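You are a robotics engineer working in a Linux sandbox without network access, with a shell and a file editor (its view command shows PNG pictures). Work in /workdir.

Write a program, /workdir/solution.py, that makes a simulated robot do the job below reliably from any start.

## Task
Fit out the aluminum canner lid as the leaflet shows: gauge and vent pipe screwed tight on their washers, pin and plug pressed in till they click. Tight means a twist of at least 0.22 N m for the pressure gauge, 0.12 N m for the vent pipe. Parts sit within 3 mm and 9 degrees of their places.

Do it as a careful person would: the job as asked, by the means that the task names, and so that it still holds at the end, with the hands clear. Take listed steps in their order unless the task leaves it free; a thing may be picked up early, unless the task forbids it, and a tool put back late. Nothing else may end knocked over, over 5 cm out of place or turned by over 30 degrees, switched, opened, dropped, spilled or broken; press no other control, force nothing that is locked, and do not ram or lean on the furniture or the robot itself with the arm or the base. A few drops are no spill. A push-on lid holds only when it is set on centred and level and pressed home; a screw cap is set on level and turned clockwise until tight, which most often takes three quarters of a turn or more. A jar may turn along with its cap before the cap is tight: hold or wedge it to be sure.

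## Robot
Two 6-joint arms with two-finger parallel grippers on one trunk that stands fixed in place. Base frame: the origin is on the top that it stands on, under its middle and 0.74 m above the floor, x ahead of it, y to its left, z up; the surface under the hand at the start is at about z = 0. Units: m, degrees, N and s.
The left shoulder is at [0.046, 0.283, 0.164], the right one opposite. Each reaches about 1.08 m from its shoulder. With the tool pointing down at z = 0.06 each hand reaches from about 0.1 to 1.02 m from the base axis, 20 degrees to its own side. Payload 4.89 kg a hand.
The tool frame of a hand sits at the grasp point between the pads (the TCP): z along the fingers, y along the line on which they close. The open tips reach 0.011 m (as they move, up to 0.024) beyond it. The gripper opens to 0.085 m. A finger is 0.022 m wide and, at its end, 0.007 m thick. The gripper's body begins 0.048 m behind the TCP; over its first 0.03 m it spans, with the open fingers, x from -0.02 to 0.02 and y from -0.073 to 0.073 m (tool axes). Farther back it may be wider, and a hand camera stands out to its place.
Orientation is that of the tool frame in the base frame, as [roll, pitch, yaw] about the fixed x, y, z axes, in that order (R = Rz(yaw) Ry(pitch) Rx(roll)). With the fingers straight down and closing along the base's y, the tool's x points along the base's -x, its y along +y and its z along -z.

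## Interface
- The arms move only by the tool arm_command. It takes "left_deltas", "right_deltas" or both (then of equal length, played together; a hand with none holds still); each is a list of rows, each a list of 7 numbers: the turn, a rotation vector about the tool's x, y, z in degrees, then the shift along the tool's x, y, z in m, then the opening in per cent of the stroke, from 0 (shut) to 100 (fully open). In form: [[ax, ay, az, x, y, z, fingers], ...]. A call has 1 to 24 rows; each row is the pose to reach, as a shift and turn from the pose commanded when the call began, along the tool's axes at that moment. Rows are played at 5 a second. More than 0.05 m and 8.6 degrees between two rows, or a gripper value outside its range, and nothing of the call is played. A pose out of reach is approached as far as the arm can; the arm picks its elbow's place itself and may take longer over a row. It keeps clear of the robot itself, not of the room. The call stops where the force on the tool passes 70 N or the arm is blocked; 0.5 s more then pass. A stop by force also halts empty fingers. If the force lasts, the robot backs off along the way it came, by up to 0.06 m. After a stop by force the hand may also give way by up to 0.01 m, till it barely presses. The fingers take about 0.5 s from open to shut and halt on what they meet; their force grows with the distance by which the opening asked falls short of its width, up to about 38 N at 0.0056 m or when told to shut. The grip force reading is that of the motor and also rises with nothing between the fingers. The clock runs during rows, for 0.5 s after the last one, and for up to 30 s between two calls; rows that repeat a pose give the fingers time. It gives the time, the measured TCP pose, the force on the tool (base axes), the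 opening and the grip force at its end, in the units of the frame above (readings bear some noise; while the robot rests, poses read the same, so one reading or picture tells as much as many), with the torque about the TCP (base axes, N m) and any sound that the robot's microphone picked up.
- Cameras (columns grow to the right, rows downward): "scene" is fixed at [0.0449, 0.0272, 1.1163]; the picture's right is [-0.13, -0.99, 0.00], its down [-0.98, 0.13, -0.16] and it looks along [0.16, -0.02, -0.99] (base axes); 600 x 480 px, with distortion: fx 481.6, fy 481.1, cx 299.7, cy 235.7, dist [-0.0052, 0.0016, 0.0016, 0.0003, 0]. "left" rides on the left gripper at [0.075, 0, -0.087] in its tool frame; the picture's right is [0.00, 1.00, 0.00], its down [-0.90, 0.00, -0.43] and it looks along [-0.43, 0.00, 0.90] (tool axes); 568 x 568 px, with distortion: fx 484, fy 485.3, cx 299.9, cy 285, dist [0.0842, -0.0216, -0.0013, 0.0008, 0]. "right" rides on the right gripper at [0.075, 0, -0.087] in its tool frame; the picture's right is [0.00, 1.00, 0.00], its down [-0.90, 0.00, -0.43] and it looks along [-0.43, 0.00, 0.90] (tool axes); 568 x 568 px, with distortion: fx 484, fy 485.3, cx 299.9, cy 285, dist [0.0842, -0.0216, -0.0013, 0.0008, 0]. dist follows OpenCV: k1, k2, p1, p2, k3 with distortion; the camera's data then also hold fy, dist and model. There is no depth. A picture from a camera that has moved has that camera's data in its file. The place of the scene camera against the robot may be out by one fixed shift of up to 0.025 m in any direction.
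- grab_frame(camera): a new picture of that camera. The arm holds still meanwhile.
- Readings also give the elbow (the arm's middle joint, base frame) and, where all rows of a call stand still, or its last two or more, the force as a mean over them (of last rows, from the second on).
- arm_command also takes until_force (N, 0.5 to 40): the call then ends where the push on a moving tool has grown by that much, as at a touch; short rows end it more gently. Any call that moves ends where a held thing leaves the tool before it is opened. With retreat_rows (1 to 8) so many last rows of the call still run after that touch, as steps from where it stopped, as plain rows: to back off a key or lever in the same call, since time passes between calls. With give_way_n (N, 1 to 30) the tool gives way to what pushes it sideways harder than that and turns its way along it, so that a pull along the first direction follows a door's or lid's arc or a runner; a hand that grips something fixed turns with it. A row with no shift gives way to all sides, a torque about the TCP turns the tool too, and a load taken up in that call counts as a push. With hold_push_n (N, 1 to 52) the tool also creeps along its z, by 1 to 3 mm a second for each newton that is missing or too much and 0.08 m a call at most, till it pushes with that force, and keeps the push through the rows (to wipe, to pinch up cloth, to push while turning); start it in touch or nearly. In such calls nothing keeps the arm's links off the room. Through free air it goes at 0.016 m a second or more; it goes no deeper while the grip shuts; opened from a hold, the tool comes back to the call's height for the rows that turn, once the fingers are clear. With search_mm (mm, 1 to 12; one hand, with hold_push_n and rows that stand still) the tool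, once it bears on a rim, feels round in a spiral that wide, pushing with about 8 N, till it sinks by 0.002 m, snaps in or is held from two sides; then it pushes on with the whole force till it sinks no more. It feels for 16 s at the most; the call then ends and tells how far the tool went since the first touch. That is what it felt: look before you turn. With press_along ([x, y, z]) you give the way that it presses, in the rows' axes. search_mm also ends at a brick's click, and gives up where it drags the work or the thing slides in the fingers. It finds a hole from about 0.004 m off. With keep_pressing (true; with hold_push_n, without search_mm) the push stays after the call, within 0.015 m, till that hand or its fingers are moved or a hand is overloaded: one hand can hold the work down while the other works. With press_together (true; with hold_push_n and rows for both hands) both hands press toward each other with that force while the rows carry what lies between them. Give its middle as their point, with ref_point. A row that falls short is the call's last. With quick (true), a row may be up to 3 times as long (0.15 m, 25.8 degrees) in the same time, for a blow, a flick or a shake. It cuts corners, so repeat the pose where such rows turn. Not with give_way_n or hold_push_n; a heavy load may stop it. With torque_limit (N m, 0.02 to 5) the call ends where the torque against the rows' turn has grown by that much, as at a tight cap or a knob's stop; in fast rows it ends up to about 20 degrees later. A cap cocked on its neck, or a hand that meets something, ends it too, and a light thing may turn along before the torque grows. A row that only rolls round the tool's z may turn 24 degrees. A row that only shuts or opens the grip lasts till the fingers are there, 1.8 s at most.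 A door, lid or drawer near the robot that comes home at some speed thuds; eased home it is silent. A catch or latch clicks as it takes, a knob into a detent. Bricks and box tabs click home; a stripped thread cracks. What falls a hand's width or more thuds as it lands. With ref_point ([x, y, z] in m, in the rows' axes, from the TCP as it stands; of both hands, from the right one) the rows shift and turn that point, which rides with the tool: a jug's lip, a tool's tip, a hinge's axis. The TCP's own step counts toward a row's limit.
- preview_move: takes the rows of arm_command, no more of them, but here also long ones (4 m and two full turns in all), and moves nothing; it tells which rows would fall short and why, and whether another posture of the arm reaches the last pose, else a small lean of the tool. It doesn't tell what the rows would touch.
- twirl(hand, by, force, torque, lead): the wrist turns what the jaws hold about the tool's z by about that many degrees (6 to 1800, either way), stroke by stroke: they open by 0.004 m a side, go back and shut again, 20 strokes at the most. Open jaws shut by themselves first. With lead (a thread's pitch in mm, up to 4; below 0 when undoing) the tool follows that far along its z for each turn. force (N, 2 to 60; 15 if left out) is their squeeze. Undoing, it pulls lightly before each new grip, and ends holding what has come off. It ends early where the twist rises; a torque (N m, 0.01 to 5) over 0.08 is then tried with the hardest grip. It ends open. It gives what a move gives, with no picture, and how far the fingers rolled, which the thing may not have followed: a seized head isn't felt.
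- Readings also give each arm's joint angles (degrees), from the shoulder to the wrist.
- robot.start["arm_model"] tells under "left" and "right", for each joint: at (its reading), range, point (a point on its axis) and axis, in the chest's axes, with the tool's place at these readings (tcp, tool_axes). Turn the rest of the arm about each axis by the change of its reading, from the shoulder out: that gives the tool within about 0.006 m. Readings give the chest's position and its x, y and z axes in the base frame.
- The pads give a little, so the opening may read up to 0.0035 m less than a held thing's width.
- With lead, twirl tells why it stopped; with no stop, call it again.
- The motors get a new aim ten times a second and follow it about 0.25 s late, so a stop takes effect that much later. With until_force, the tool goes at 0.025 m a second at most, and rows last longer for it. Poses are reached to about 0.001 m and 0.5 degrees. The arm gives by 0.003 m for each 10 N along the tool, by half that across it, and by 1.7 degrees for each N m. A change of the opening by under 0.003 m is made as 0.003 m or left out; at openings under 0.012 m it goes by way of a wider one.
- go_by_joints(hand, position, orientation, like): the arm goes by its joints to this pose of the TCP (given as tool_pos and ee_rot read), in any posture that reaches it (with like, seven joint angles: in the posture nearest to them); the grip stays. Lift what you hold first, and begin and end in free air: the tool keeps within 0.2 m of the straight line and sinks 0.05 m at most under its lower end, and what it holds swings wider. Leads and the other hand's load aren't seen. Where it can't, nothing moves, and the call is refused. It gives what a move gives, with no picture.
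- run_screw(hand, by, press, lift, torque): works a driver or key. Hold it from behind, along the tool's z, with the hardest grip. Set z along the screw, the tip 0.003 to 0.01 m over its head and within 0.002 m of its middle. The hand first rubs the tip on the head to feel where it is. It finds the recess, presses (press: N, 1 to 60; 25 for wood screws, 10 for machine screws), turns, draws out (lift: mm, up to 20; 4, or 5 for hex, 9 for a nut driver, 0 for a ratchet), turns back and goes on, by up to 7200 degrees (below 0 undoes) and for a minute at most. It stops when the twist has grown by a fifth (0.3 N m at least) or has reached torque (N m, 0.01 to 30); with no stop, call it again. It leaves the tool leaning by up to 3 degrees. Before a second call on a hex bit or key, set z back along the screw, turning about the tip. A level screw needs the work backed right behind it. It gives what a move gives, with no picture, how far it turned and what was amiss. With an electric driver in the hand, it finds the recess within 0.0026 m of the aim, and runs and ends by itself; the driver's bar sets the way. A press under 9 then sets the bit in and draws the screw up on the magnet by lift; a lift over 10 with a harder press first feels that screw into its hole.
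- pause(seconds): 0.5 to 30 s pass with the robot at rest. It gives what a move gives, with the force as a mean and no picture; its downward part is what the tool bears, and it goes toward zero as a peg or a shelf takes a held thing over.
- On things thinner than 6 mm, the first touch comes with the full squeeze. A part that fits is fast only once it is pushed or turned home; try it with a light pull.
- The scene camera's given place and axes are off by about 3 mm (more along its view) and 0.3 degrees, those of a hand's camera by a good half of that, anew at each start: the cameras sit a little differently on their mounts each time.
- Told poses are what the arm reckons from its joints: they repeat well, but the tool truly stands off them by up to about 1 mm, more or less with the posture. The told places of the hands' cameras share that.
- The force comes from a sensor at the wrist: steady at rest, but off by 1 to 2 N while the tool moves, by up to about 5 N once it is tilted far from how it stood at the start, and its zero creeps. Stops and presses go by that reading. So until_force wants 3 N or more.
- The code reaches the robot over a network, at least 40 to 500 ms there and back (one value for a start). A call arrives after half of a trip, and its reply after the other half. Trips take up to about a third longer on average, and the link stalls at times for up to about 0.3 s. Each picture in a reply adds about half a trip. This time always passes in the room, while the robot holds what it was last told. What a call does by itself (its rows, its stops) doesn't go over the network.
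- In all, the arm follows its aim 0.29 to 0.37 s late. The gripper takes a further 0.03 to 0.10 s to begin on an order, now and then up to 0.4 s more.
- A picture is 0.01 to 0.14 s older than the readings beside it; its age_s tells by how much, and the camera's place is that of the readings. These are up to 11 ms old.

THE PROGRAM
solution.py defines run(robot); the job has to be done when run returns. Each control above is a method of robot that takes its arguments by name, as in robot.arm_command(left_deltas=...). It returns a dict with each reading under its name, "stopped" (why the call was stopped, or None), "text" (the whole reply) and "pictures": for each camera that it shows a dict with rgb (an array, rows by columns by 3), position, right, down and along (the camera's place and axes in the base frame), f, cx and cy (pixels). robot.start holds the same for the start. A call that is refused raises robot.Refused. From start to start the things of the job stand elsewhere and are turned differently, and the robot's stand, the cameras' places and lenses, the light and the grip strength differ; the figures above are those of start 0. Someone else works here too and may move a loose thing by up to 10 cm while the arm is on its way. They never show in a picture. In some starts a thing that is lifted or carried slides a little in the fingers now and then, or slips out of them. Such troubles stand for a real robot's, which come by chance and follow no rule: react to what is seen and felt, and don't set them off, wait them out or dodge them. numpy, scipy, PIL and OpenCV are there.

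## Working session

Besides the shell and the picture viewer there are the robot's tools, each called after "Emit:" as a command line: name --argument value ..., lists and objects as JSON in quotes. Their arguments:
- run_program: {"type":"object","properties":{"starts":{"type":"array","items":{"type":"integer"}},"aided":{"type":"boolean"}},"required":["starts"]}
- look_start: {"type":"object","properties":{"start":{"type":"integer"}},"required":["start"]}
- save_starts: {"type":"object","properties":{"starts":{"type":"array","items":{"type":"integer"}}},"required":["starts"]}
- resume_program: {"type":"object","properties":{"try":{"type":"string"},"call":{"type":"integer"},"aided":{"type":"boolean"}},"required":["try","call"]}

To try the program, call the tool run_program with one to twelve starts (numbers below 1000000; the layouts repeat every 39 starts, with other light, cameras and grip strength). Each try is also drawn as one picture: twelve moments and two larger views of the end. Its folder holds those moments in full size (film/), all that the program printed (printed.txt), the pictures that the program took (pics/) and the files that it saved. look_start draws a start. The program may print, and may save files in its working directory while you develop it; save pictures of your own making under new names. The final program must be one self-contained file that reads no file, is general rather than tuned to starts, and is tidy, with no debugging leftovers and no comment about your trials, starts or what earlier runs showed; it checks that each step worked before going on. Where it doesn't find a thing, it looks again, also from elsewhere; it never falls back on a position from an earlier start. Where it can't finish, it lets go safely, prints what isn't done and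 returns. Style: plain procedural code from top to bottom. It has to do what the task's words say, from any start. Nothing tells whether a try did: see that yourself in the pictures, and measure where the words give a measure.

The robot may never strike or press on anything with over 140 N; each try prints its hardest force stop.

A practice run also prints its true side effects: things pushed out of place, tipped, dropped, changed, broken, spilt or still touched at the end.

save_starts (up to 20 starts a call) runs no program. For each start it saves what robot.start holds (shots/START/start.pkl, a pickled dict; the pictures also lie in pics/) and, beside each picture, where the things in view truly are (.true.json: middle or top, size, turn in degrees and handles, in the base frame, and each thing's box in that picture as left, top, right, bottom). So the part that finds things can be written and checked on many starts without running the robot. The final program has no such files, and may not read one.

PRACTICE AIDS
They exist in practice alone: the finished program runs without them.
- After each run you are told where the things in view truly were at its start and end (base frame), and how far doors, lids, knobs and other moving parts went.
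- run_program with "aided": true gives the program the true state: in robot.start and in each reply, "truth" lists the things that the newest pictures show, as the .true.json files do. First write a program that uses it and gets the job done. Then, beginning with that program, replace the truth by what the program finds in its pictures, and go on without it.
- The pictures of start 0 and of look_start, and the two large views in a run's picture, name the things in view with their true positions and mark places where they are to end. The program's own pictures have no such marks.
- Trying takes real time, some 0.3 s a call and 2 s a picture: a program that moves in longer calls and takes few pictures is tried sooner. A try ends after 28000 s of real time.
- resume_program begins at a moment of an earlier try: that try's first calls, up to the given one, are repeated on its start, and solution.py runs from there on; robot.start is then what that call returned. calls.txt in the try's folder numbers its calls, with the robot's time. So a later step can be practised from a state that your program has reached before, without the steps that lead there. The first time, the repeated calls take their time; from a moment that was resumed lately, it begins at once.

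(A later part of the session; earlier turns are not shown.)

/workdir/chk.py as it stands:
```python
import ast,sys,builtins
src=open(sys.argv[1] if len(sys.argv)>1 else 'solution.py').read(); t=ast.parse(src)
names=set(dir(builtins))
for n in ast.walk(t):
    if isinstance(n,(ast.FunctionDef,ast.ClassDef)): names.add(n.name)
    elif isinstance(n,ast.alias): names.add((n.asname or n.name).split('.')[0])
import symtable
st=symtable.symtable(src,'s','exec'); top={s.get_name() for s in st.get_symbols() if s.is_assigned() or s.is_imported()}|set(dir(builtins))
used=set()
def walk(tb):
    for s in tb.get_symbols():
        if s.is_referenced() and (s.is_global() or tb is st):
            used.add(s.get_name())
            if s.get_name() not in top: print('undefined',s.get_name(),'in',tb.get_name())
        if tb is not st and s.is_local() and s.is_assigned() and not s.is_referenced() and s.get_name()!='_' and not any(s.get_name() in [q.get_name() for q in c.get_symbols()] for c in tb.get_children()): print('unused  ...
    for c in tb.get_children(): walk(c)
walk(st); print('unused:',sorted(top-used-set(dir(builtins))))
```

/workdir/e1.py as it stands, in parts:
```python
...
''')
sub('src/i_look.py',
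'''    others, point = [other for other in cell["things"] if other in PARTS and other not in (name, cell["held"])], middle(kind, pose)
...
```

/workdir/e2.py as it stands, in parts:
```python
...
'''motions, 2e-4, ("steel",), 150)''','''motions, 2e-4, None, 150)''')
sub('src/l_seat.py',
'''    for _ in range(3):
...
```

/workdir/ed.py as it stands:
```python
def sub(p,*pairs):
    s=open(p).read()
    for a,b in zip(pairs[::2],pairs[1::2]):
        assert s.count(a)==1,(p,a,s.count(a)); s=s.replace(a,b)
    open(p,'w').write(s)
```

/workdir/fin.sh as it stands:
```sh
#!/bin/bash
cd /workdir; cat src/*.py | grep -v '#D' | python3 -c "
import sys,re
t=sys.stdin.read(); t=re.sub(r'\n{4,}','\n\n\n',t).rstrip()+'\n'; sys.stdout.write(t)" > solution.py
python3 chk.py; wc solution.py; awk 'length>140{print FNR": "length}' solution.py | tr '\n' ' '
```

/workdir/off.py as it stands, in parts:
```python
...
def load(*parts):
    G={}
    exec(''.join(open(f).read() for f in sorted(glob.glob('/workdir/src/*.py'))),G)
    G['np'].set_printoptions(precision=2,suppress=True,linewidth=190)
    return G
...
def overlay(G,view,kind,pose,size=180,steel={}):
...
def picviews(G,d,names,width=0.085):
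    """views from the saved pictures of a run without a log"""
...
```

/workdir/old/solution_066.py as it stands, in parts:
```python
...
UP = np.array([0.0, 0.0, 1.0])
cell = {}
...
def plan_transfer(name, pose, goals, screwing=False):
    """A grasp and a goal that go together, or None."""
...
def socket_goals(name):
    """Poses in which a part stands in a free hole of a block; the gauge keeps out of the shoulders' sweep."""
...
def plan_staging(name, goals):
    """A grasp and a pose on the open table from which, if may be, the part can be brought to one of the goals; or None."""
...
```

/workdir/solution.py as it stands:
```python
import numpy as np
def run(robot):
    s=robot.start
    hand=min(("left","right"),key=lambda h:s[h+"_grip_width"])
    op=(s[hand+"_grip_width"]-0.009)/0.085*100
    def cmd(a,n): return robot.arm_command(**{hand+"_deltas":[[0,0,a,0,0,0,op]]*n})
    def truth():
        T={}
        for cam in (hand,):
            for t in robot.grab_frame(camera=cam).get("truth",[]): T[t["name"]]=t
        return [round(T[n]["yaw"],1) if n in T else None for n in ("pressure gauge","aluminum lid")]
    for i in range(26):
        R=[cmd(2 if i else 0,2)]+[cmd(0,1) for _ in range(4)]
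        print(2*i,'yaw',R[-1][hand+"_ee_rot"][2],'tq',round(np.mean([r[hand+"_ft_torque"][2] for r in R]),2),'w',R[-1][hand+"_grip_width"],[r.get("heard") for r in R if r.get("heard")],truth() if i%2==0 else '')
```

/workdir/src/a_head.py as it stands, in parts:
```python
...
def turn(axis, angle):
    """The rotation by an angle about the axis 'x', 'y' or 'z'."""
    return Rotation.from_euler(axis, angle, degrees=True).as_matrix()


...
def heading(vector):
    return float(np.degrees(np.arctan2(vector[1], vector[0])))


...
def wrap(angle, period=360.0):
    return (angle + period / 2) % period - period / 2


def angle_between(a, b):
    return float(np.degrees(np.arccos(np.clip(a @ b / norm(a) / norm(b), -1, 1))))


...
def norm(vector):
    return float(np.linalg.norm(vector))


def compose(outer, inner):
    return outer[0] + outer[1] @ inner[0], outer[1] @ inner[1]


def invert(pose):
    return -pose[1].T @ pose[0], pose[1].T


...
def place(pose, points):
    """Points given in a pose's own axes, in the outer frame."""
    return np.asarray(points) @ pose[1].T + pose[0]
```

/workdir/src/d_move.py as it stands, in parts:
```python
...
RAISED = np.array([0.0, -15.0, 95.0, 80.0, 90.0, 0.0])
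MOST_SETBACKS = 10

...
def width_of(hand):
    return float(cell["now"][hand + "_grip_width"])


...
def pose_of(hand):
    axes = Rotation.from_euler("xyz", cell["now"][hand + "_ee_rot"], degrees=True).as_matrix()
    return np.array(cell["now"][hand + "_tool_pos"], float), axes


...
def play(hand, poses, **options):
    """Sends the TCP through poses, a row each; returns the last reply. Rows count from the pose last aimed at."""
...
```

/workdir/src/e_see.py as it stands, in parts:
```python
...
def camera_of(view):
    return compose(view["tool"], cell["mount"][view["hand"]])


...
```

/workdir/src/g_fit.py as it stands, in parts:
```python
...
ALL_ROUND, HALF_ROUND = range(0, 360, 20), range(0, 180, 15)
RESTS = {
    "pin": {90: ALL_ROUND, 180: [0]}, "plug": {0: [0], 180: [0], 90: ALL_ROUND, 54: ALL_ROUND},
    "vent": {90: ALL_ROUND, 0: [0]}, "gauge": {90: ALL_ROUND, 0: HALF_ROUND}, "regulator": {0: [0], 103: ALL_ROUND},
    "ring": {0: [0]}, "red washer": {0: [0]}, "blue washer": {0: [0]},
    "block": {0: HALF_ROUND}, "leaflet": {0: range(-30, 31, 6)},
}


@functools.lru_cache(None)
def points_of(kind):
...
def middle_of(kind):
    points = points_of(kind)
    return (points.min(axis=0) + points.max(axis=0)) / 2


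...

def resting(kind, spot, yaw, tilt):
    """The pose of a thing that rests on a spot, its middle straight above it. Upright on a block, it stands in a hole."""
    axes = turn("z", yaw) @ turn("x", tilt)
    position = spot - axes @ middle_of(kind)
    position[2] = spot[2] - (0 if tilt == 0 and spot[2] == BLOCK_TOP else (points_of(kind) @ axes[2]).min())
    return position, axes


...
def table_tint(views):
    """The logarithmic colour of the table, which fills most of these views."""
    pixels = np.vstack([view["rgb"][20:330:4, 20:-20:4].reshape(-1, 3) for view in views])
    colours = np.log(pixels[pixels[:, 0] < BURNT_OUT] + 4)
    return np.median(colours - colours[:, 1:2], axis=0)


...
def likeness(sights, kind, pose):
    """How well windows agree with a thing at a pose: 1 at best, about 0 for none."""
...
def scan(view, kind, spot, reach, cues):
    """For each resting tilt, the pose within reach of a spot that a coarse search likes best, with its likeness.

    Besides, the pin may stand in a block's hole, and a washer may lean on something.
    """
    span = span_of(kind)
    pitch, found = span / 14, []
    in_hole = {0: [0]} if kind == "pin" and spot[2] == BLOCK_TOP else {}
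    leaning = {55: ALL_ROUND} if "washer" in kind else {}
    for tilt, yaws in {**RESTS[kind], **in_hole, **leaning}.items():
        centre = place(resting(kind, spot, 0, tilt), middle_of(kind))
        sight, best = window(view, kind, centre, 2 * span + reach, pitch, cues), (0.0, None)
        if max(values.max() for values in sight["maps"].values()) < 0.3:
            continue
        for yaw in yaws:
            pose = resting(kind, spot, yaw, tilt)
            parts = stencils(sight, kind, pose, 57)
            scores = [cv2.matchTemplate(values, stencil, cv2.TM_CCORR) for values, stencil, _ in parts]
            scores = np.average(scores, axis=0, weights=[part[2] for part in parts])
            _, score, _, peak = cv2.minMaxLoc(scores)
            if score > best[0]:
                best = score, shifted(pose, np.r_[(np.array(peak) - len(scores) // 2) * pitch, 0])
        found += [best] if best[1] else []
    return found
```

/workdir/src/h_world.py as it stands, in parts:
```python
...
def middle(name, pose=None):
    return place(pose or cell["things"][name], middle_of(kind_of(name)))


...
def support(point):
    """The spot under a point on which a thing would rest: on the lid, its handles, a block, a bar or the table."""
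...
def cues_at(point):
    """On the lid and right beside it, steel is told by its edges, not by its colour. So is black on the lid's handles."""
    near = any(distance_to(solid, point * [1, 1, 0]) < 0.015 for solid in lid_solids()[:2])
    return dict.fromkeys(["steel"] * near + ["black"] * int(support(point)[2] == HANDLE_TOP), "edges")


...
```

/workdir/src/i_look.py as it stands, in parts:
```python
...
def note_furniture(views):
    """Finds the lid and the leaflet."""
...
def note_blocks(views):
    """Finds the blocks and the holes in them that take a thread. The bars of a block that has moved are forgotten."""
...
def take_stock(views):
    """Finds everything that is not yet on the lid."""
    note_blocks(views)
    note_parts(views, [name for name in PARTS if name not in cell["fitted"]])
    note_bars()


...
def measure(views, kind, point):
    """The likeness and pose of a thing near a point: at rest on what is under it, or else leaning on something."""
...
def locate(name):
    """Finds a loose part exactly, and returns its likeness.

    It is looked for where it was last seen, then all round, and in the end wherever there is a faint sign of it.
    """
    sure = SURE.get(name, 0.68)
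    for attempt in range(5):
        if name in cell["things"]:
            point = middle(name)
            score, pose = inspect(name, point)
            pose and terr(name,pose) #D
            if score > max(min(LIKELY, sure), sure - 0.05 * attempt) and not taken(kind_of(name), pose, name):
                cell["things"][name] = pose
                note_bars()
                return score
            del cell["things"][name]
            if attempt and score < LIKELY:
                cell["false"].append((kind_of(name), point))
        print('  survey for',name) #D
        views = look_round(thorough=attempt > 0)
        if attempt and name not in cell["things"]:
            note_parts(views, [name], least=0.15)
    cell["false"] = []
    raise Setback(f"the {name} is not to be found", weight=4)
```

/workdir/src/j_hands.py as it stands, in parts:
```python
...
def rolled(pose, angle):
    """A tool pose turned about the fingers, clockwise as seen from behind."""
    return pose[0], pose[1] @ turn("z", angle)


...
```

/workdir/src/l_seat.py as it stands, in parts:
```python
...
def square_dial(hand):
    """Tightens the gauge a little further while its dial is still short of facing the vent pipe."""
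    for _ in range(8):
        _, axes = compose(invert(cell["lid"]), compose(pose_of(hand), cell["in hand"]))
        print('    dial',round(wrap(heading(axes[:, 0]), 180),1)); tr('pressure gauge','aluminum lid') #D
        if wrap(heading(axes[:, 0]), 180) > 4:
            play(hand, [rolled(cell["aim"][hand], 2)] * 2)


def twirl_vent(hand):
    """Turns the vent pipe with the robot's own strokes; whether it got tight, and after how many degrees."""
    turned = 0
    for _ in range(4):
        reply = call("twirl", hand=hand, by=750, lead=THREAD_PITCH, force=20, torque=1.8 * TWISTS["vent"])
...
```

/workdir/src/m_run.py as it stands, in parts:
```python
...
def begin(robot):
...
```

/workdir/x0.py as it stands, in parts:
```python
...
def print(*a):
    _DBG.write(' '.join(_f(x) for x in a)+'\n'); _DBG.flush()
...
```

```bash
cd /workdir; cat > /tmp/p.py <<'EOF'
from ed import sub
sub('src/l_seat.py','''    """Tightens the gauge a little further while its dial is still short of facing the vent pipe."""
    for _ in range(8):
        _, axes = compose(invert(cell["lid"]), compose(pose_of(hand), cell["in hand"]))
        print('    dial',round(wrap(heading(axes[:, 0]), 180),1)); tr('pressure gauge','aluminum lid') #D
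        if wrap(heading(axes[:, 0]), 180) > 4:
            play(hand, [rolled(cell["aim"][hand], 2)] * 2)
''','''    """Tightens the gauge a little further while its dial is still short of facing the vent pipe.

    The dial lags behind the fingers by as much as it prises them apart.
    """
    for _ in range(14):
        _, axes = compose(invert(cell["lid"]), compose(pose_of(hand), cell["in hand"]))
        lag = np.degrees(max(width_of(hand) - cell["grip width"], 0) / (2 * PAD_HALF_WIDTH))
        print('    dial',round(wrap(heading(axes[:, 0]), 180),1),round(lag,1)); tr('pressure gauge','aluminum lid') #D
        if wrap(heading(axes[:, 0]), 180) + lag < 3:
            return
        play(hand, [rolled(cell["aim"][hand], 2)] * 2)
''')
sub('src/d_move.py','MOST_SETBACKS = 10','MOST_SETBACKS = 14')
sub('src/i_look.py','is not to be found", weight=4)','is not to be found", weight=5)')
EOF
PYTHONPATH=. python3 /tmp/p.py; ./fin.sh | tail -1; sed -n 30,60p off.py; cat t82.py | head -30; grep -n "RESTS" src/*.py | cut -c1-150
```

```text
  2051  13118 100516 solution.py
        a=np.uint8(a>0) if a.ndim==2 else np.uint8(np.abs(a).sum(2)>np.abs(a).max()/4)
        im[(a>0)&(cv2.erode(a,np.ones((3,3)))==0)&((np.indices(a.shape).sum(0)//3)%2==0)]=col
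    return im
def state(G,run,n,upto=None):
    import logs
    d=glob.glob('/workdir/runs/'+run)[0]; L=logs.load(d); cell=G['cell']
    cell.update(pickle.load(open(f'{d}/state_{n}.pkl','rb'))); cell['now']=[r for k,_,r in L[:(upto or n)+1] if k!='grab_frame'][-1]
    i=max(i for i in range((upto or n)+1) if L[i][0]=='grab_frame'); h=L[i][1]['camera']; now=cell['now']
    cell['now']=[r for k,_,r in L[:i] if k!='grab_frame'][-1]; cell['last view']=G['make_view'](h,L[i][2]['pictures'][h]); cell['now']=now
    return L
def truth(L,name,upto=None):
    return [t for _,_,r in L[:upto] for t in r.get('truth') or [] if t['name']==name]
def picviews(G,d,names,width=0.085):
    """views from the saved pictures of a run without a log"""
    import json,cv2
    np=G['np']; cell=G['cell']; V=[]
    cell['mount']={h:(G['CAMERA_PLACE'].copy(),G['CAMERA_AXES'].copy()) for h in G['HANDS']}
    for n in names:
        j=json.load(open(f'{d}/pics/{n}.json')); h=n.split('_')[1]; j['rgb']=cv2.imread(f'{d}/pics/{n}.png')[...,::-1]
        tool=G['compose']((np.array(j['position']),np.array([j['right'],j['down'],j['along']]).T),G['invert'](cell['mount'][h]))
        cell['now']={h+'_tool_pos':tool[0],h+'_ee_rot':G['Rotation'].from_matrix(tool[1]).as_euler('xyz',degrees=True),h+'_grip_width':width}
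        v=G['make_view'](h,j); v['name']=n; V.append(v)
    return V
import off,pickle,glob,time,sys,os,re
G=off.load(); globals().update({k:v for k,v in G.items() if not k.startswith('__')})
np.set_printoptions(precision=1,suppress=True)
s=pickle.load(open(sorted(glob.glob('shots/*/start.pkl'))[0],'rb'))
class R: start=s
CASES={'460':((0.367,-0.042,-88),(0.339,-0.176,0.026)),'463':((0.271,-0.047,-155),(0.348,-0.147,0.021))}
def setup(k,n=140):
    d='runs/064_start'+k; begin(R)
    names=[f.split('/')[-1][:-4] for f in sorted(glob.glob(d+'/pics/*.png'),key=lambda p:int(os.path.basename(p).split('_')[0])) if 'scene' not in f and '/000' not in f]
    A=off.picviews(G,d,names[:8])
    for h in HANDS: cell['tint'][h]=table_tint([v for v in A if v['hand']==h] or A)
    note_furniture(A); cell['lid']=level_pose(*CASES[k][0]); take_stock(A)
    return d,names,np.array(CASES[k][1])
if __name__=='__main__':
  rows=[]
  for k in CASES:
    d,names,c=setup(k)
    V=[v for v in off.picviews(G,d,names[36:110]) if shown_in(v,c)[0]]
    V=[v for v in V if overhead(v,colour_maps(v)['blue'],c,0.01,0.001).max()>0]
    print(k,len(names),[(v['name'],round(norm(camera_of(v)[0]-c),2)) for v in V])
    V=sorted(V,key=lambda v:norm(camera_of(v)[0]-c))[:6]
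    a=[];b=[]
    for v in V:
        u=project(v,c).astype(int); r=int(0.045*484/norm(camera_of(v)[0]-c))
        f=lambda im: cv2.resize(cv2.getRectSubPix(np.float32(im),(2*r,2*r),tuple(map(float,u))),(250,250),interpolation=cv2.INTER_CUBIC)
        im=f(v['rgb'])[...,::-1].clip(0,255).astype(np.uint8).copy(); cv2.putText(im,v['name'],(4,14),0,0.5,(0,255,255)); a.append(im)
        b.append(np.dstack([f(colour_maps(v)['blue']).clip(-1,1)*127+128]*3).astype(np.uint8))
    for l in (a,b): rows.append(np.hstack(l+[0*l[0]]*(6-len(l))))
  cv2.imwrite('/tmp/m.png',np.vstack(rows))
src/g_fit.py:55:RESTS = {
src/g_fit.py:247:    return motions[:2] if abs(pose[1][2, 2]) > 0.99 and len(RESTS[kind].get(0, [0])) == 1 else motions
src/g_fit.py:259:    for tilt, yaws in {**RESTS[kind], **in_hole, **leaning}.items():
src/j_hands.py:182:    tilts = [sign * tilt for tilt in RESTS[kind] for sign in (1, -1)
```

```bash
cd /workdir; cat > t91.py <<'EOF'
import off,pickle,glob,time,sys,os,re
from multiprocessing import Pool
G=off.load(); globals().update({k:v for k,v in G.items() if not k.startswith('__')})
np.set_printoptions(precision=0,suppress=True)
s=pickle.load(open(sorted(glob.glob('shots/*/start.pkl'))[0],'rb'))
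class R: start=s
d='runs/066_start472'; begin(R)
names=[f.split('/')[-1][:-4] for f in sorted(glob.glob(d+'/pics/*.png'),key=lambda p:int(os.path.basename(p).split('_')[0])) if 'scene' not in f and '/000' not in f]
A=off.picviews(G,d,names[:8])
for h in HANDS: cell['tint'][h]=table_tint([v for v in A if v['hand']==h] or A)
note_furniture(A); note_blocks(A)
PAIRS=['453_right 455_right','470_left 472_left','549_right 551_right','564_left 566_left','615_right 617_right','657_right 659_right','844_left 846_left']
def one(p):
    V=off.picviews(G,d,p.split())
    # the point both cameras look at
    M=np.zeros((3,3)); b=np.zeros(3)
    for v in V:
        e,ax=camera_of(v); P=np.eye(3)-np.outer(ax[:,2],ax[:,2]); M+=P; b+=P@e
    c=np.linalg.solve(M,b); t=time.time()
    sc,po=measure(V,'gauge',c)
    return p,c*1e3,round(sc,2),middle('gauge',po)*1e3,round(angle_between(po[1][:,2],UP)),round(angle_between(po[1][:,1],UP)),round(time.time()-t),np.vstack([off.overlay(G,v,'gauge',po,200) for v in V])
if __name__=='__main__':
    sys.stdout=open(os.devnull,'w')
    with Pool(2) as p: res=p.map(one,PAIRS)
    sys.stdout=sys.__stdout__
    for r in res: print(*r[:-1])
    cv2.imwrite('/tmp/m.png',np.hstack([r[-1] for r in res]))
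EOF
timeout 500 python3 t91.py
```

```text
453_right 455_right [560. 176.  11.] 0.72 [557. 187.  28.] 94 33 6
470_left 472_left [539. 187.  26.] 0.65 [553. 182.  26.] 110 39 6
549_right 551_right [557. 171.  11.] 0.78 [553. 188.  33.] 101 60 7
564_left 566_left [535. 183.  30.] 0.7 [528. 170.  36.] 132 57 6
615_right 617_right [536. 160.  13.] 0.65 [516. 180.  29.] 25 71 6
657_right 659_right [507. 195.  42.] 0.65 [518. 179.  21.] 8 85 7
844_left 846_left [506. 198.  41.] 0.51 [517. 170.   8.] 140 60 7
```

View /tmp/m.png

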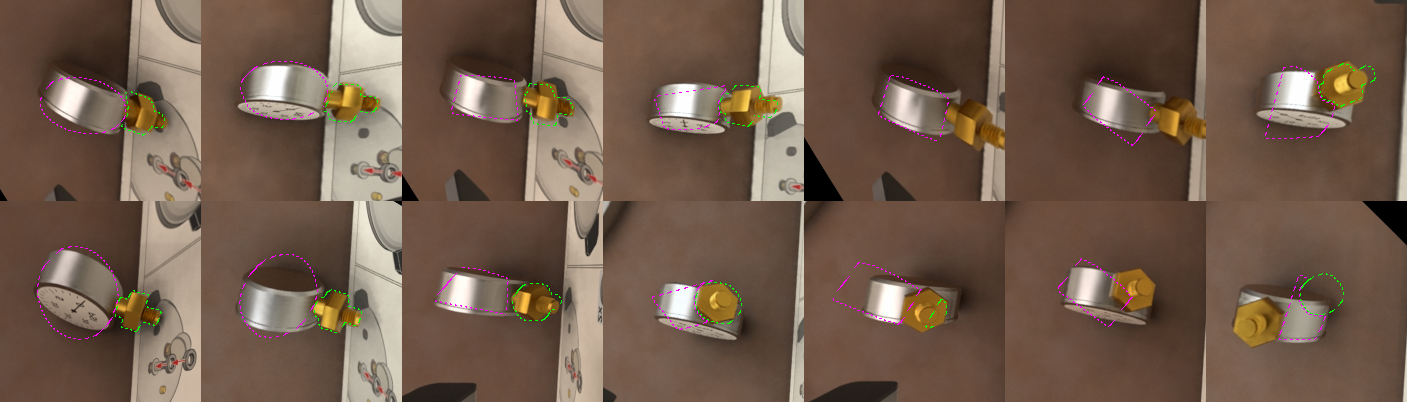

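```bash
cd /workdir; sed -n 60,192p src/j_hands.py
```

```text
def ease_of(hand, tools, opening, spot, without=()):
    """For tool poses over a spot: how freely the hand gets there and away, or -inf where it does not."""
    solids = [(shifted(pose, -0.006 * UP), half) if distance_to((pose, half), spot - MM * UP) < 0 else (pose, half)
              for pose, half in known_solids(without)]
    positions, axes = map(np.array, zip(*tools))
    joints = inverse(hand, positions, axes)
    gaps = clearance(hand, joints, opening, solids)
    for back, up in ((0.012, 0), (0.03, 0), (HOVER, 0), (0, 0.02), (0, HOVER)):
        free = gaps > MM
        if free.any():
            way = inverse(hand, positions[free] - back * axes[free, :, 2] + up * UP, axes[free])
            gaps[free] = np.minimum(gaps[free], clearance(hand, way, opening, solids))
    strain = np.sum(((joints[:, [2, 4, 5]] - [100, 90, 0]) / [110, 120, 400]) ** 2, axis=1)
    return np.where(gaps > MM, 150 * np.minimum(gaps, 0.008) - strain, -np.inf)


def grip_styles(kind, goal):
    """Grip lines, each with the tool's axes on the part, the floors for the finger tips and a handicap.

    Without a goal, it is the grip for screwing. A part that is only laid elsewhere may also be taken end to end.
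    """
    if not goal:
        return [(SCREWING_GRIPS[kind], tool_axes(90), [(UP, 1.5 * MM)], 0)]
    floors = [(UP, LOWEST[kind] * MM)] if kind in LOWEST else []
    styles = [(GRIPS[kind], turn("y", skew) @ tool_axes(90, pitch), floors, abs(skew) / 40)
              for pitch in range(-170, 181, 10) for skew in (range(-60, 61, 15) if kind == "gauge" else [0])]
    if kind in ("pin", "plug", "vent") and abs(goal[1][2, 2]) < 0.1:
        ends = middle_of(kind) / MM, middle_of(kind) / MM, np.ptp(points_of(kind)[:, 2]) / MM, ANY_SPIN
        styles += [(ends, turn("z", spin) @ turn("x", 90), [], 1) for spin in ANY_SPIN]
        styles += [(HEXAGON, tool_axes(90, pitch), [], 0.5) for pitch in range(-170, 181, 10) if kind == "vent"]
    return [style for style in styles if (goal[1] @ style[1])[2, 2] < -0.15]


def missed_before(tool, opening):
    """Whether fingers that stood much like this have failed to get hold."""
    return any(norm(tool[0] - other[0]) < 0.008 and abs(opening - width) < MM
               and np.abs(np.sum(tool[1] * other[1], axis=0)).min() > 0.93 for other, width in cell["missed"])


def grasps(name, pose, goal, walls=()):
    """The ways to take a part so that it can be set down like the goal pose, the best first."""
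    kind, spot, holds = kind_of(name), support(middle(name, pose)), []
    gap = -0.01 * MM if "washer" in kind else 1.5 * MM
    ground = support(middle(name, goal))[2] if goal else None
    # On the table a part is let go a little early, so there the tips may reach farther down it.
    ground = [floor_under(goal, ground + gap if ground else -MM)] if goal else []
    for grip_line, canonical, floors, handicap in grip_styles(kind, goal):
        for spin in ALONG_BAR if kind in BARS and spot[2] == BAR_TOP else grip_line[3]:
            about = np.zeros(3), turn("z", spin)
            turned = compose(pose, about)
            axes = turned[1] @ canonical
            if abs(axes[2, 1]) < (0.2 if kind == "gauge" else 0.135) and axes[2, 2] < -0.15:
                bounds = [floor_under(turned, spot[2] + gap)] + [(away @ about[1], level) for away, level in walls]
                worth, hold = hold_on(grip_line, canonical, floors + ground + bounds)
                if worth > 0.3:
                    leans = np.array([angle_between(way[:, 2], -UP) for way in (axes, (goal or pose)[1] @ canonical)])
                    holds.append({"worth": 1.5 * worth - np.sum(leans / 50 + (leans / 150) ** 2) - handicap,
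                                  "width": grip_line[2] * MM, "hold": compose(about, hold),
                                  "later": hold if goal else compose(about, hold)})
    found = []
    cell["things"][name], known = pose, cell["things"].get(name)
    for hand, room, width in itertools.product(HANDS, (0.006, 0.003), {hold["width"] for hold in holds}):
        opening, alike = max(width + 2 * room, 0.013), [hold for hold in holds if hold["width"] == width]
        tools = [compose(pose, hold["hold"]) for hold in alike]
        eases = ease_of(hand, tools, opening, spot) + 20 * room - cell["glare"][hand] / 2
        found += [{**hold, "worth": hold["worth"] + ease, "hand": hand, "opening": opening}
                  for hold, tool, ease in zip(alike, tools, eases) if ease > -np.inf and not missed_before(tool, opening)]
    cell["things"][name] = known
    return sorted(found, key=lambda grasp: -grasp["worth"])


def best_setting(name, hand, hold, width, goals):
    """Of the goal poses for a part, the one that a hand with this hold reaches most freely, and how freely."""
    tools = [shifted(compose(goal, hold), 0.004 * UP) for goal in goals]
    ease = ease_of(hand, tools, width + 0.01, support(goals[0][0]), [name])
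    return ease.max(), goals[ease.argmax()]


def plan_transfer(name, pose, goals, screwing=False):
    """A grasp and a goal that go together, or None."""
    best, settings, like = (-np.inf, None), {}, None if screwing else goals[0]
    for grasp in grasps(name, pose, like) or [grasp for room in (0.002, 0.006) if walls_beside(name, pose, room)
                                              for grasp in grasps(name, pose, like, walls_beside(name, pose, room))]:
        key = grasp["hand"], grasp["later"][1].tobytes()
        if key not in settings and (len(settings) < 12 or best[1] is None and len(settings) < 40):
            settings[key] = best_setting(name, grasp["hand"], grasp["later"], grasp["width"], goals)
            worth, goal = grasp["worth"] + settings[key][0], settings[key][1]
            best = max(best, (worth, ({**grasp, "worth": worth}, goal)), key=lambda entry: entry[0])
    return best[1]


def free_spots(name):
    """Open places on the table, the best first."""
    grid = np.array([(x, y, 0.0) for x in np.arange(0.25, 0.62, 0.025) for y in np.arange(-0.5, 0.51, 0.025)])
    solids = known_solids([name]) + robot_solids()
    room = np.min([distance_to(solid, grid + 0.012 * UP) for solid in solids], axis=0)
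    aside = np.linalg.norm(grid - middle(name), axis=1)
    worth, spots = np.minimum(room, 0.11) - 0.04 * aside - 0.15 * np.abs(grid[:, 0] - 0.42), []
    for _ in range(10):
        spots.append(grid[worth.argmax()])
        worth[np.linalg.norm(grid - spots[-1], axis=1) < 0.12] = -1
    return spots


def socket_goals(name):
    """Poses in which a part stands in a free hole of a block; the gauge keeps out of the shoulders' sweep."""
    holes = [place(cell["things"][block], point) for block, point in cell["holes"]]
    others = [solid for other in PARTS if other != name and other in cell["things"]
              for solid in solids_of(kind_of(other), cell["things"][other])]
    holes = [hole for hole in holes if all(distance_to(solid, hole + 0.005 * UP) > 0.015 for solid in others)]
    if name == "gauge":
        holes = [hole for hole in holes if all(norm((hole - base)[:2]) > 0.225 for base in cell["base"].values())]
    if not holes:
        cell["holes"] = []
        raise Setback(f"there is no hole to stand the {name} in")
    return [(hole, turn("z", yaw)) for hole in holes for yaw in YAWS]


def plan_staging(name, goals):
    """A grasp and a pose on the open table from which, if may be, the part can be brought to one of the goals; or None."""
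    kind, pose, best = kind_of(name), cell["things"][name], (-np.inf, None)
    tilts = [sign * tilt for tilt in RESTS[kind] for sign in (1, -1)
             if 45 < tilt < 135 or sign > 0 and kind not in SCREWING_GRIPS]
    for (rank, spot), tilt, yaw in itertools.product(enumerate(free_spots(name)), tilts, range(0, 360, 45)):
        if best[0] > 0.4 or rank > 2 and best[1]:
            break
        staged = resting(kind, spot, yaw, tilt)
        plan = plan_transfer(name, pose, [staged])
        if plan:
            sequel = plan_transfer(name, staged, goals)
            best = max(best, (sequel[0]["worth"] if sequel else plan[0]["worth"] - 20, plan), key=lambda entry: entry[0])
    return best[1]
```

```bash
cd /workdir; cat > /tmp/p.py <<'EOF'
from ed import sub
sub('src/g_fit.py','''    "block": {0: HALF_ROUND}, "leaflet": {0: range(-30, 31, 6)},
}
''','''    "block": {0: HALF_ROUND}, "leaflet": {0: range(-30, 31, 6)},
}
# Further tilts and rolls for what has dropped: a washer may lean on something, the gauge may stand on its rim like a wheel.
ODD_RESTS = {"red washer": [(55, 0)], "blue washer": [(55, 0)], "gauge": [(180, 15), (180, 45), (180, 75), (180, 110)]}
''')
sub('src/g_fit.py','def resting(kind, spot, yaw, tilt):','def resting(kind, spot, yaw, tilt, roll=0):')
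sub('src/g_fit.py','''    axes = turn("z", yaw) @ turn("x", tilt)
    position = spot''','''    axes = turn("z", yaw) @ turn("x", tilt) @ turn("y", roll)
    position = spot''')
sub('src/g_fit.py','''    """For each resting tilt, the pose within reach of a spot that a coarse search likes best, with its likeness.

    Besides, the pin may stand in a block's hole, and a washer may lean on something.
    """''','''    """For each way of resting, the pose within reach of a spot that a coarse search likes best, with its likeness.

    On a block, the pin may also stand in a hole.
    """''')
sub('src/g_fit.py','''    leaning = {55: ALL_ROUND} if "washer" in kind else {}
    for tilt, yaws in {**RESTS[kind], **in_hole, **leaning}.items():
        centre = place(resting(kind, spot, 0, tilt), middle_of(kind))
''','''    rests = [(tilt, 0, yaws) for tilt, yaws in {**RESTS[kind], **in_hole}.items()]
    for tilt, roll, yaws in rests + [(tilt, roll, ALL_ROUND) for tilt, roll in ODD_RESTS.get(kind, ())]:
        centre = place(resting(kind, spot, 0, tilt, roll), middle_of(kind))
''')
sub('src/g_fit.py','pose = resting(kind, spot, yaw, tilt)\n            parts','pose = resting(kind, spot, yaw, tilt, roll)\n            parts')
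EOF
PYTHONPATH=. python3 /tmp/p.py; timeout 500 python3 t91.py
```

```text
453_right 455_right [560. 176.  11.] 0.84 [557. 187.  28.] 92 87 2
470_left 472_left [539. 187.  26.] 0.79 [551. 180.  30.] 105 90 2
549_right 551_right [557. 171.  11.] 0.83 [553. 183.  30.] 105 90 2
564_left 566_left [535. 183.  30.] 0.74 [528. 176.  37.] 135 90 2
615_right 617_right [536. 160.  13.] 0.78 [530. 178.  37.] 135 90 2
657_right 659_right [507. 195.  42.] 0.77 [530. 178.  37.] 135 90 2
844_left 846_left [506. 198.  41.] 0.69 [511. 172.  40.] 165 90 2
```

View /tmp/m.png

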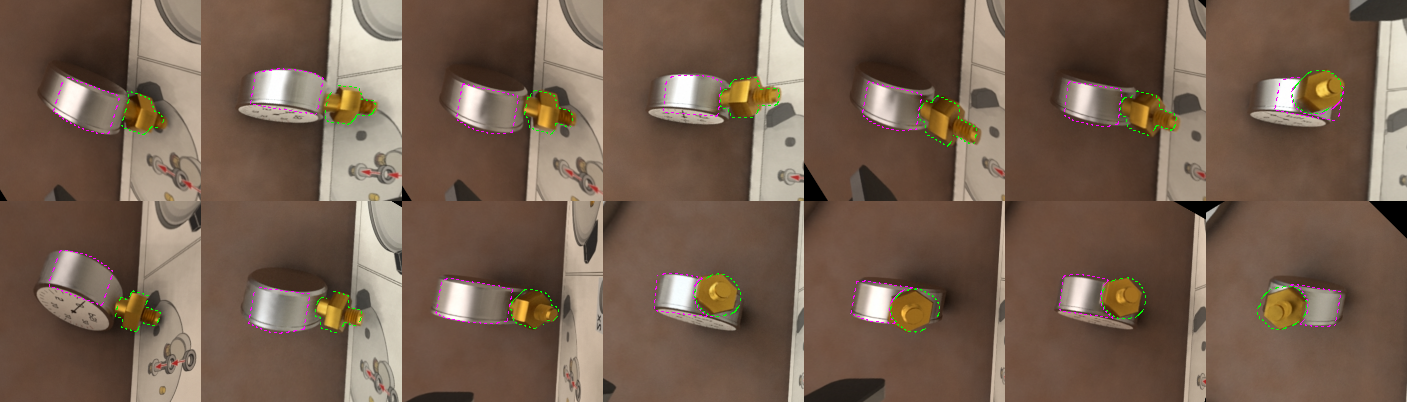

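```bash
cd /workdir; cat > t92.py <<'EOF'
import off,pickle,glob,time,sys,os,re
from multiprocessing import Pool
G=off.load(); globals().update({k:v for k,v in G.items() if not k.startswith('__')})
np.set_printoptions(precision=0,suppress=True)
s=pickle.load(open(sorted(glob.glob('shots/*/start.pkl'))[0],'rb'))
class R: start=s
ODD=list(ODD_RESTS['gauge'])
def one(d):
    sys.stdout=open(os.devnull,'w')
    begin(R)
    names=[f.split('/')[-1][:-4] for f in sorted(glob.glob(d+'/pics/*.png'),key=lambda p:int(os.path.basename(p).split('_')[0])) if 'scene' not in f and '/000' not in f]
    A=off.picviews(G,d,names[:8])
    for h in HANDS: cell['tint'][h]=table_tint([v for v in A if v['hand']==h] or A)
    note_furniture(A); res=[]
    for odd in ([],ODD):
        ODD_RESTS['gauge']=odd
        for n in PARTS: cell['things'].pop(n,None)
        t=time.time(); take_stock(A); res.append({n:middle(n) for n in PARTS if n in cell['things']})
    diff={n:(round(norm(res[0][n]-res[1][n])*1e3) if n in res[0] and n in res[1] else 'x') for n in set(res[0])|set(res[1])}
    out=[{n:x for n,x in diff.items() if x!=0},round(angle_between(cell['things']['gauge'][1][:,1],UP)) if 'gauge' in cell['things'] else None]
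    V=off.picviews(G,d,names[8:]); k=0
    for a,b_ in zip(V,V[1:]):
        M=np.zeros((3,3)); b=np.zeros(3)
        for v in (a,b_):
            e,ax=camera_of(v); P=np.eye(3)-np.outer(ax[:,2],ax[:,2]); M+=P; b+=P@e
        if np.linalg.cond(M)>200: continue
        c=np.linalg.solve(M,b)
        if max(abs(norm(camera_of(v)[0]-c)-0.2) for v in (a,b_))>0.006 or k>=3: continue
        ODD_RESTS['gauge']=[]
        if max([sc for sc,_ in scan(a,'gauge',support(c),0.025,cues_at(c))],default=0)<0.6: continue
        r=[]
        for odd in ([],ODD):
            ODD_RESTS['gauge']=odd; r.append(measure([a,b_],'gauge',c))
        k+=1
        out.append((round(r[0][0],2),round(r[1][0],2),round(angle_between(r[1][1][1][:,2],UP)),round(norm(r[0][1][0]-r[1][1][0])*1e3)))
    return d[-3:],*out
if __name__=='__main__':
    with Pool(2) as p:
        for r in p.imap(one,sys.argv[1:]): print(*r,flush=True)
EOF
timeout 570 python3 t92.py runs/066_start4*
```

```text
472 {} 0 (0.85, 0.85, 90, 0) (0.79, 0.79, 90, 0) (0.82, 0.82, 0, 0)
473 {} 0 (0.78, 0.78, 90, 0) (0.85, 0.85, 0, 0)
474 {} 0 (0.84, 0.84, 90, 0) (0.76, 0.76, 0, 0)
475 {} 0 (0.82, 0.82, 90, 0) (0.77, 0.77, 0, 0)
476 {} 0 (0.83, 0.83, 90, 0) (0.76, 0.76, 0, 0)
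477 {} 0 (0.59, 0.59, 92, 0) (0.84, 0.84, 90, 0) (0.77, 0.77, 0, 0)
478 {} 0 (0.8, 0.8, 90, 0) (0.8, 0.8, 0, 0)
479 {} 0 (0.85, 0.85, 90, 0) (0.79, 0.79, 0, 0)
480 {} 0 (0.85, 0.85, 90, 0) (0.79, 0.79, 0, 0)
481 {'blue washer': 10, 'red washer': 11} 0 (0.83, 0.83, 90, 0) (0.72, 0.72, 0, 0)
482 {} 90 (0.89, 0.89, 0, 0)
483 {} 0 (0.82, 0.82, 90, 0) (0.73, 0.73, 0, 0)
```

```bash
cd /workdir; cat > t93.py <<'EOF'
from t91 import *
import t91
so=sys.stdout
for p in ('453_right 455_right','615_right 617_right','844_left 846_left'):
    sys.stdout=open(os.devnull,'w')
    V=off.picviews(G,d,p.split()); M=np.zeros((3,3)); b=np.zeros(3)
    for v in V:
        e,ax=camera_of(v); P=np.eye(3)-np.outer(ax[:,2],ax[:,2]); M+=P; b+=P@e
    sc,po=measure(V,'gauge',np.linalg.solve(M,b)); cell['things']['gauge']=po; cell['now']=s
    t=time.time(); goals=socket_goals('gauge'); a=plan_transfer('gauge',po,goals); c=a or plan_staging('gauge',goals)
    sys.stdout=so
    print(p,'direct' if a else 'staged' if c else 'drag',c and (c[0]['hand'],round(c[0]['worth'],2),round(angle_between(compose(po,c[0]['hold'])[1][:,2],-UP))),round(time.time()-t))
EOF
timeout 400 python3 t93.py; ./fin.sh; echo; python3 -m py_compile solution.py && cp solution.py old/solution_068.py && rm -rf old/src_068 && cp -r src old/src_068; diff old/solution_066.py solution.py | grep -c '^[<>]'
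```

```text
453_right 455_right drag None 2
615_right 617_right drag None 7
844_left 846_left staged ('left', np.float64(1.17), 50) 1
unused local tip hand_balls
unused local half hand_balls
unused local __init__ Setback
unused local swing between
unused local pose match_pattern
unused local spots see_lid
unused local pose errors
unused local centre load_balls
unused local rays in_line_of_sight
unused local blends leads
unused local span see_leaflet
unused local blinds look_at
unused local view look_at
unused local top sockets_in
unused local least sockets_in
unused local floors grip_styles
unused local ends grip_styles
unused local others socket_goals
unused local funnel next_trial
unused local along peek
unused local across peek
unused local lever note_roll
unused local position put_aside
unused local shift genexpr
unused local position seat_goals
unused local axes seat_goals
unused local tool twist_on
unused local start turn_gauge
unused local value begin
unused: ['run']
  2053  13174 100826 solution.py

35
```

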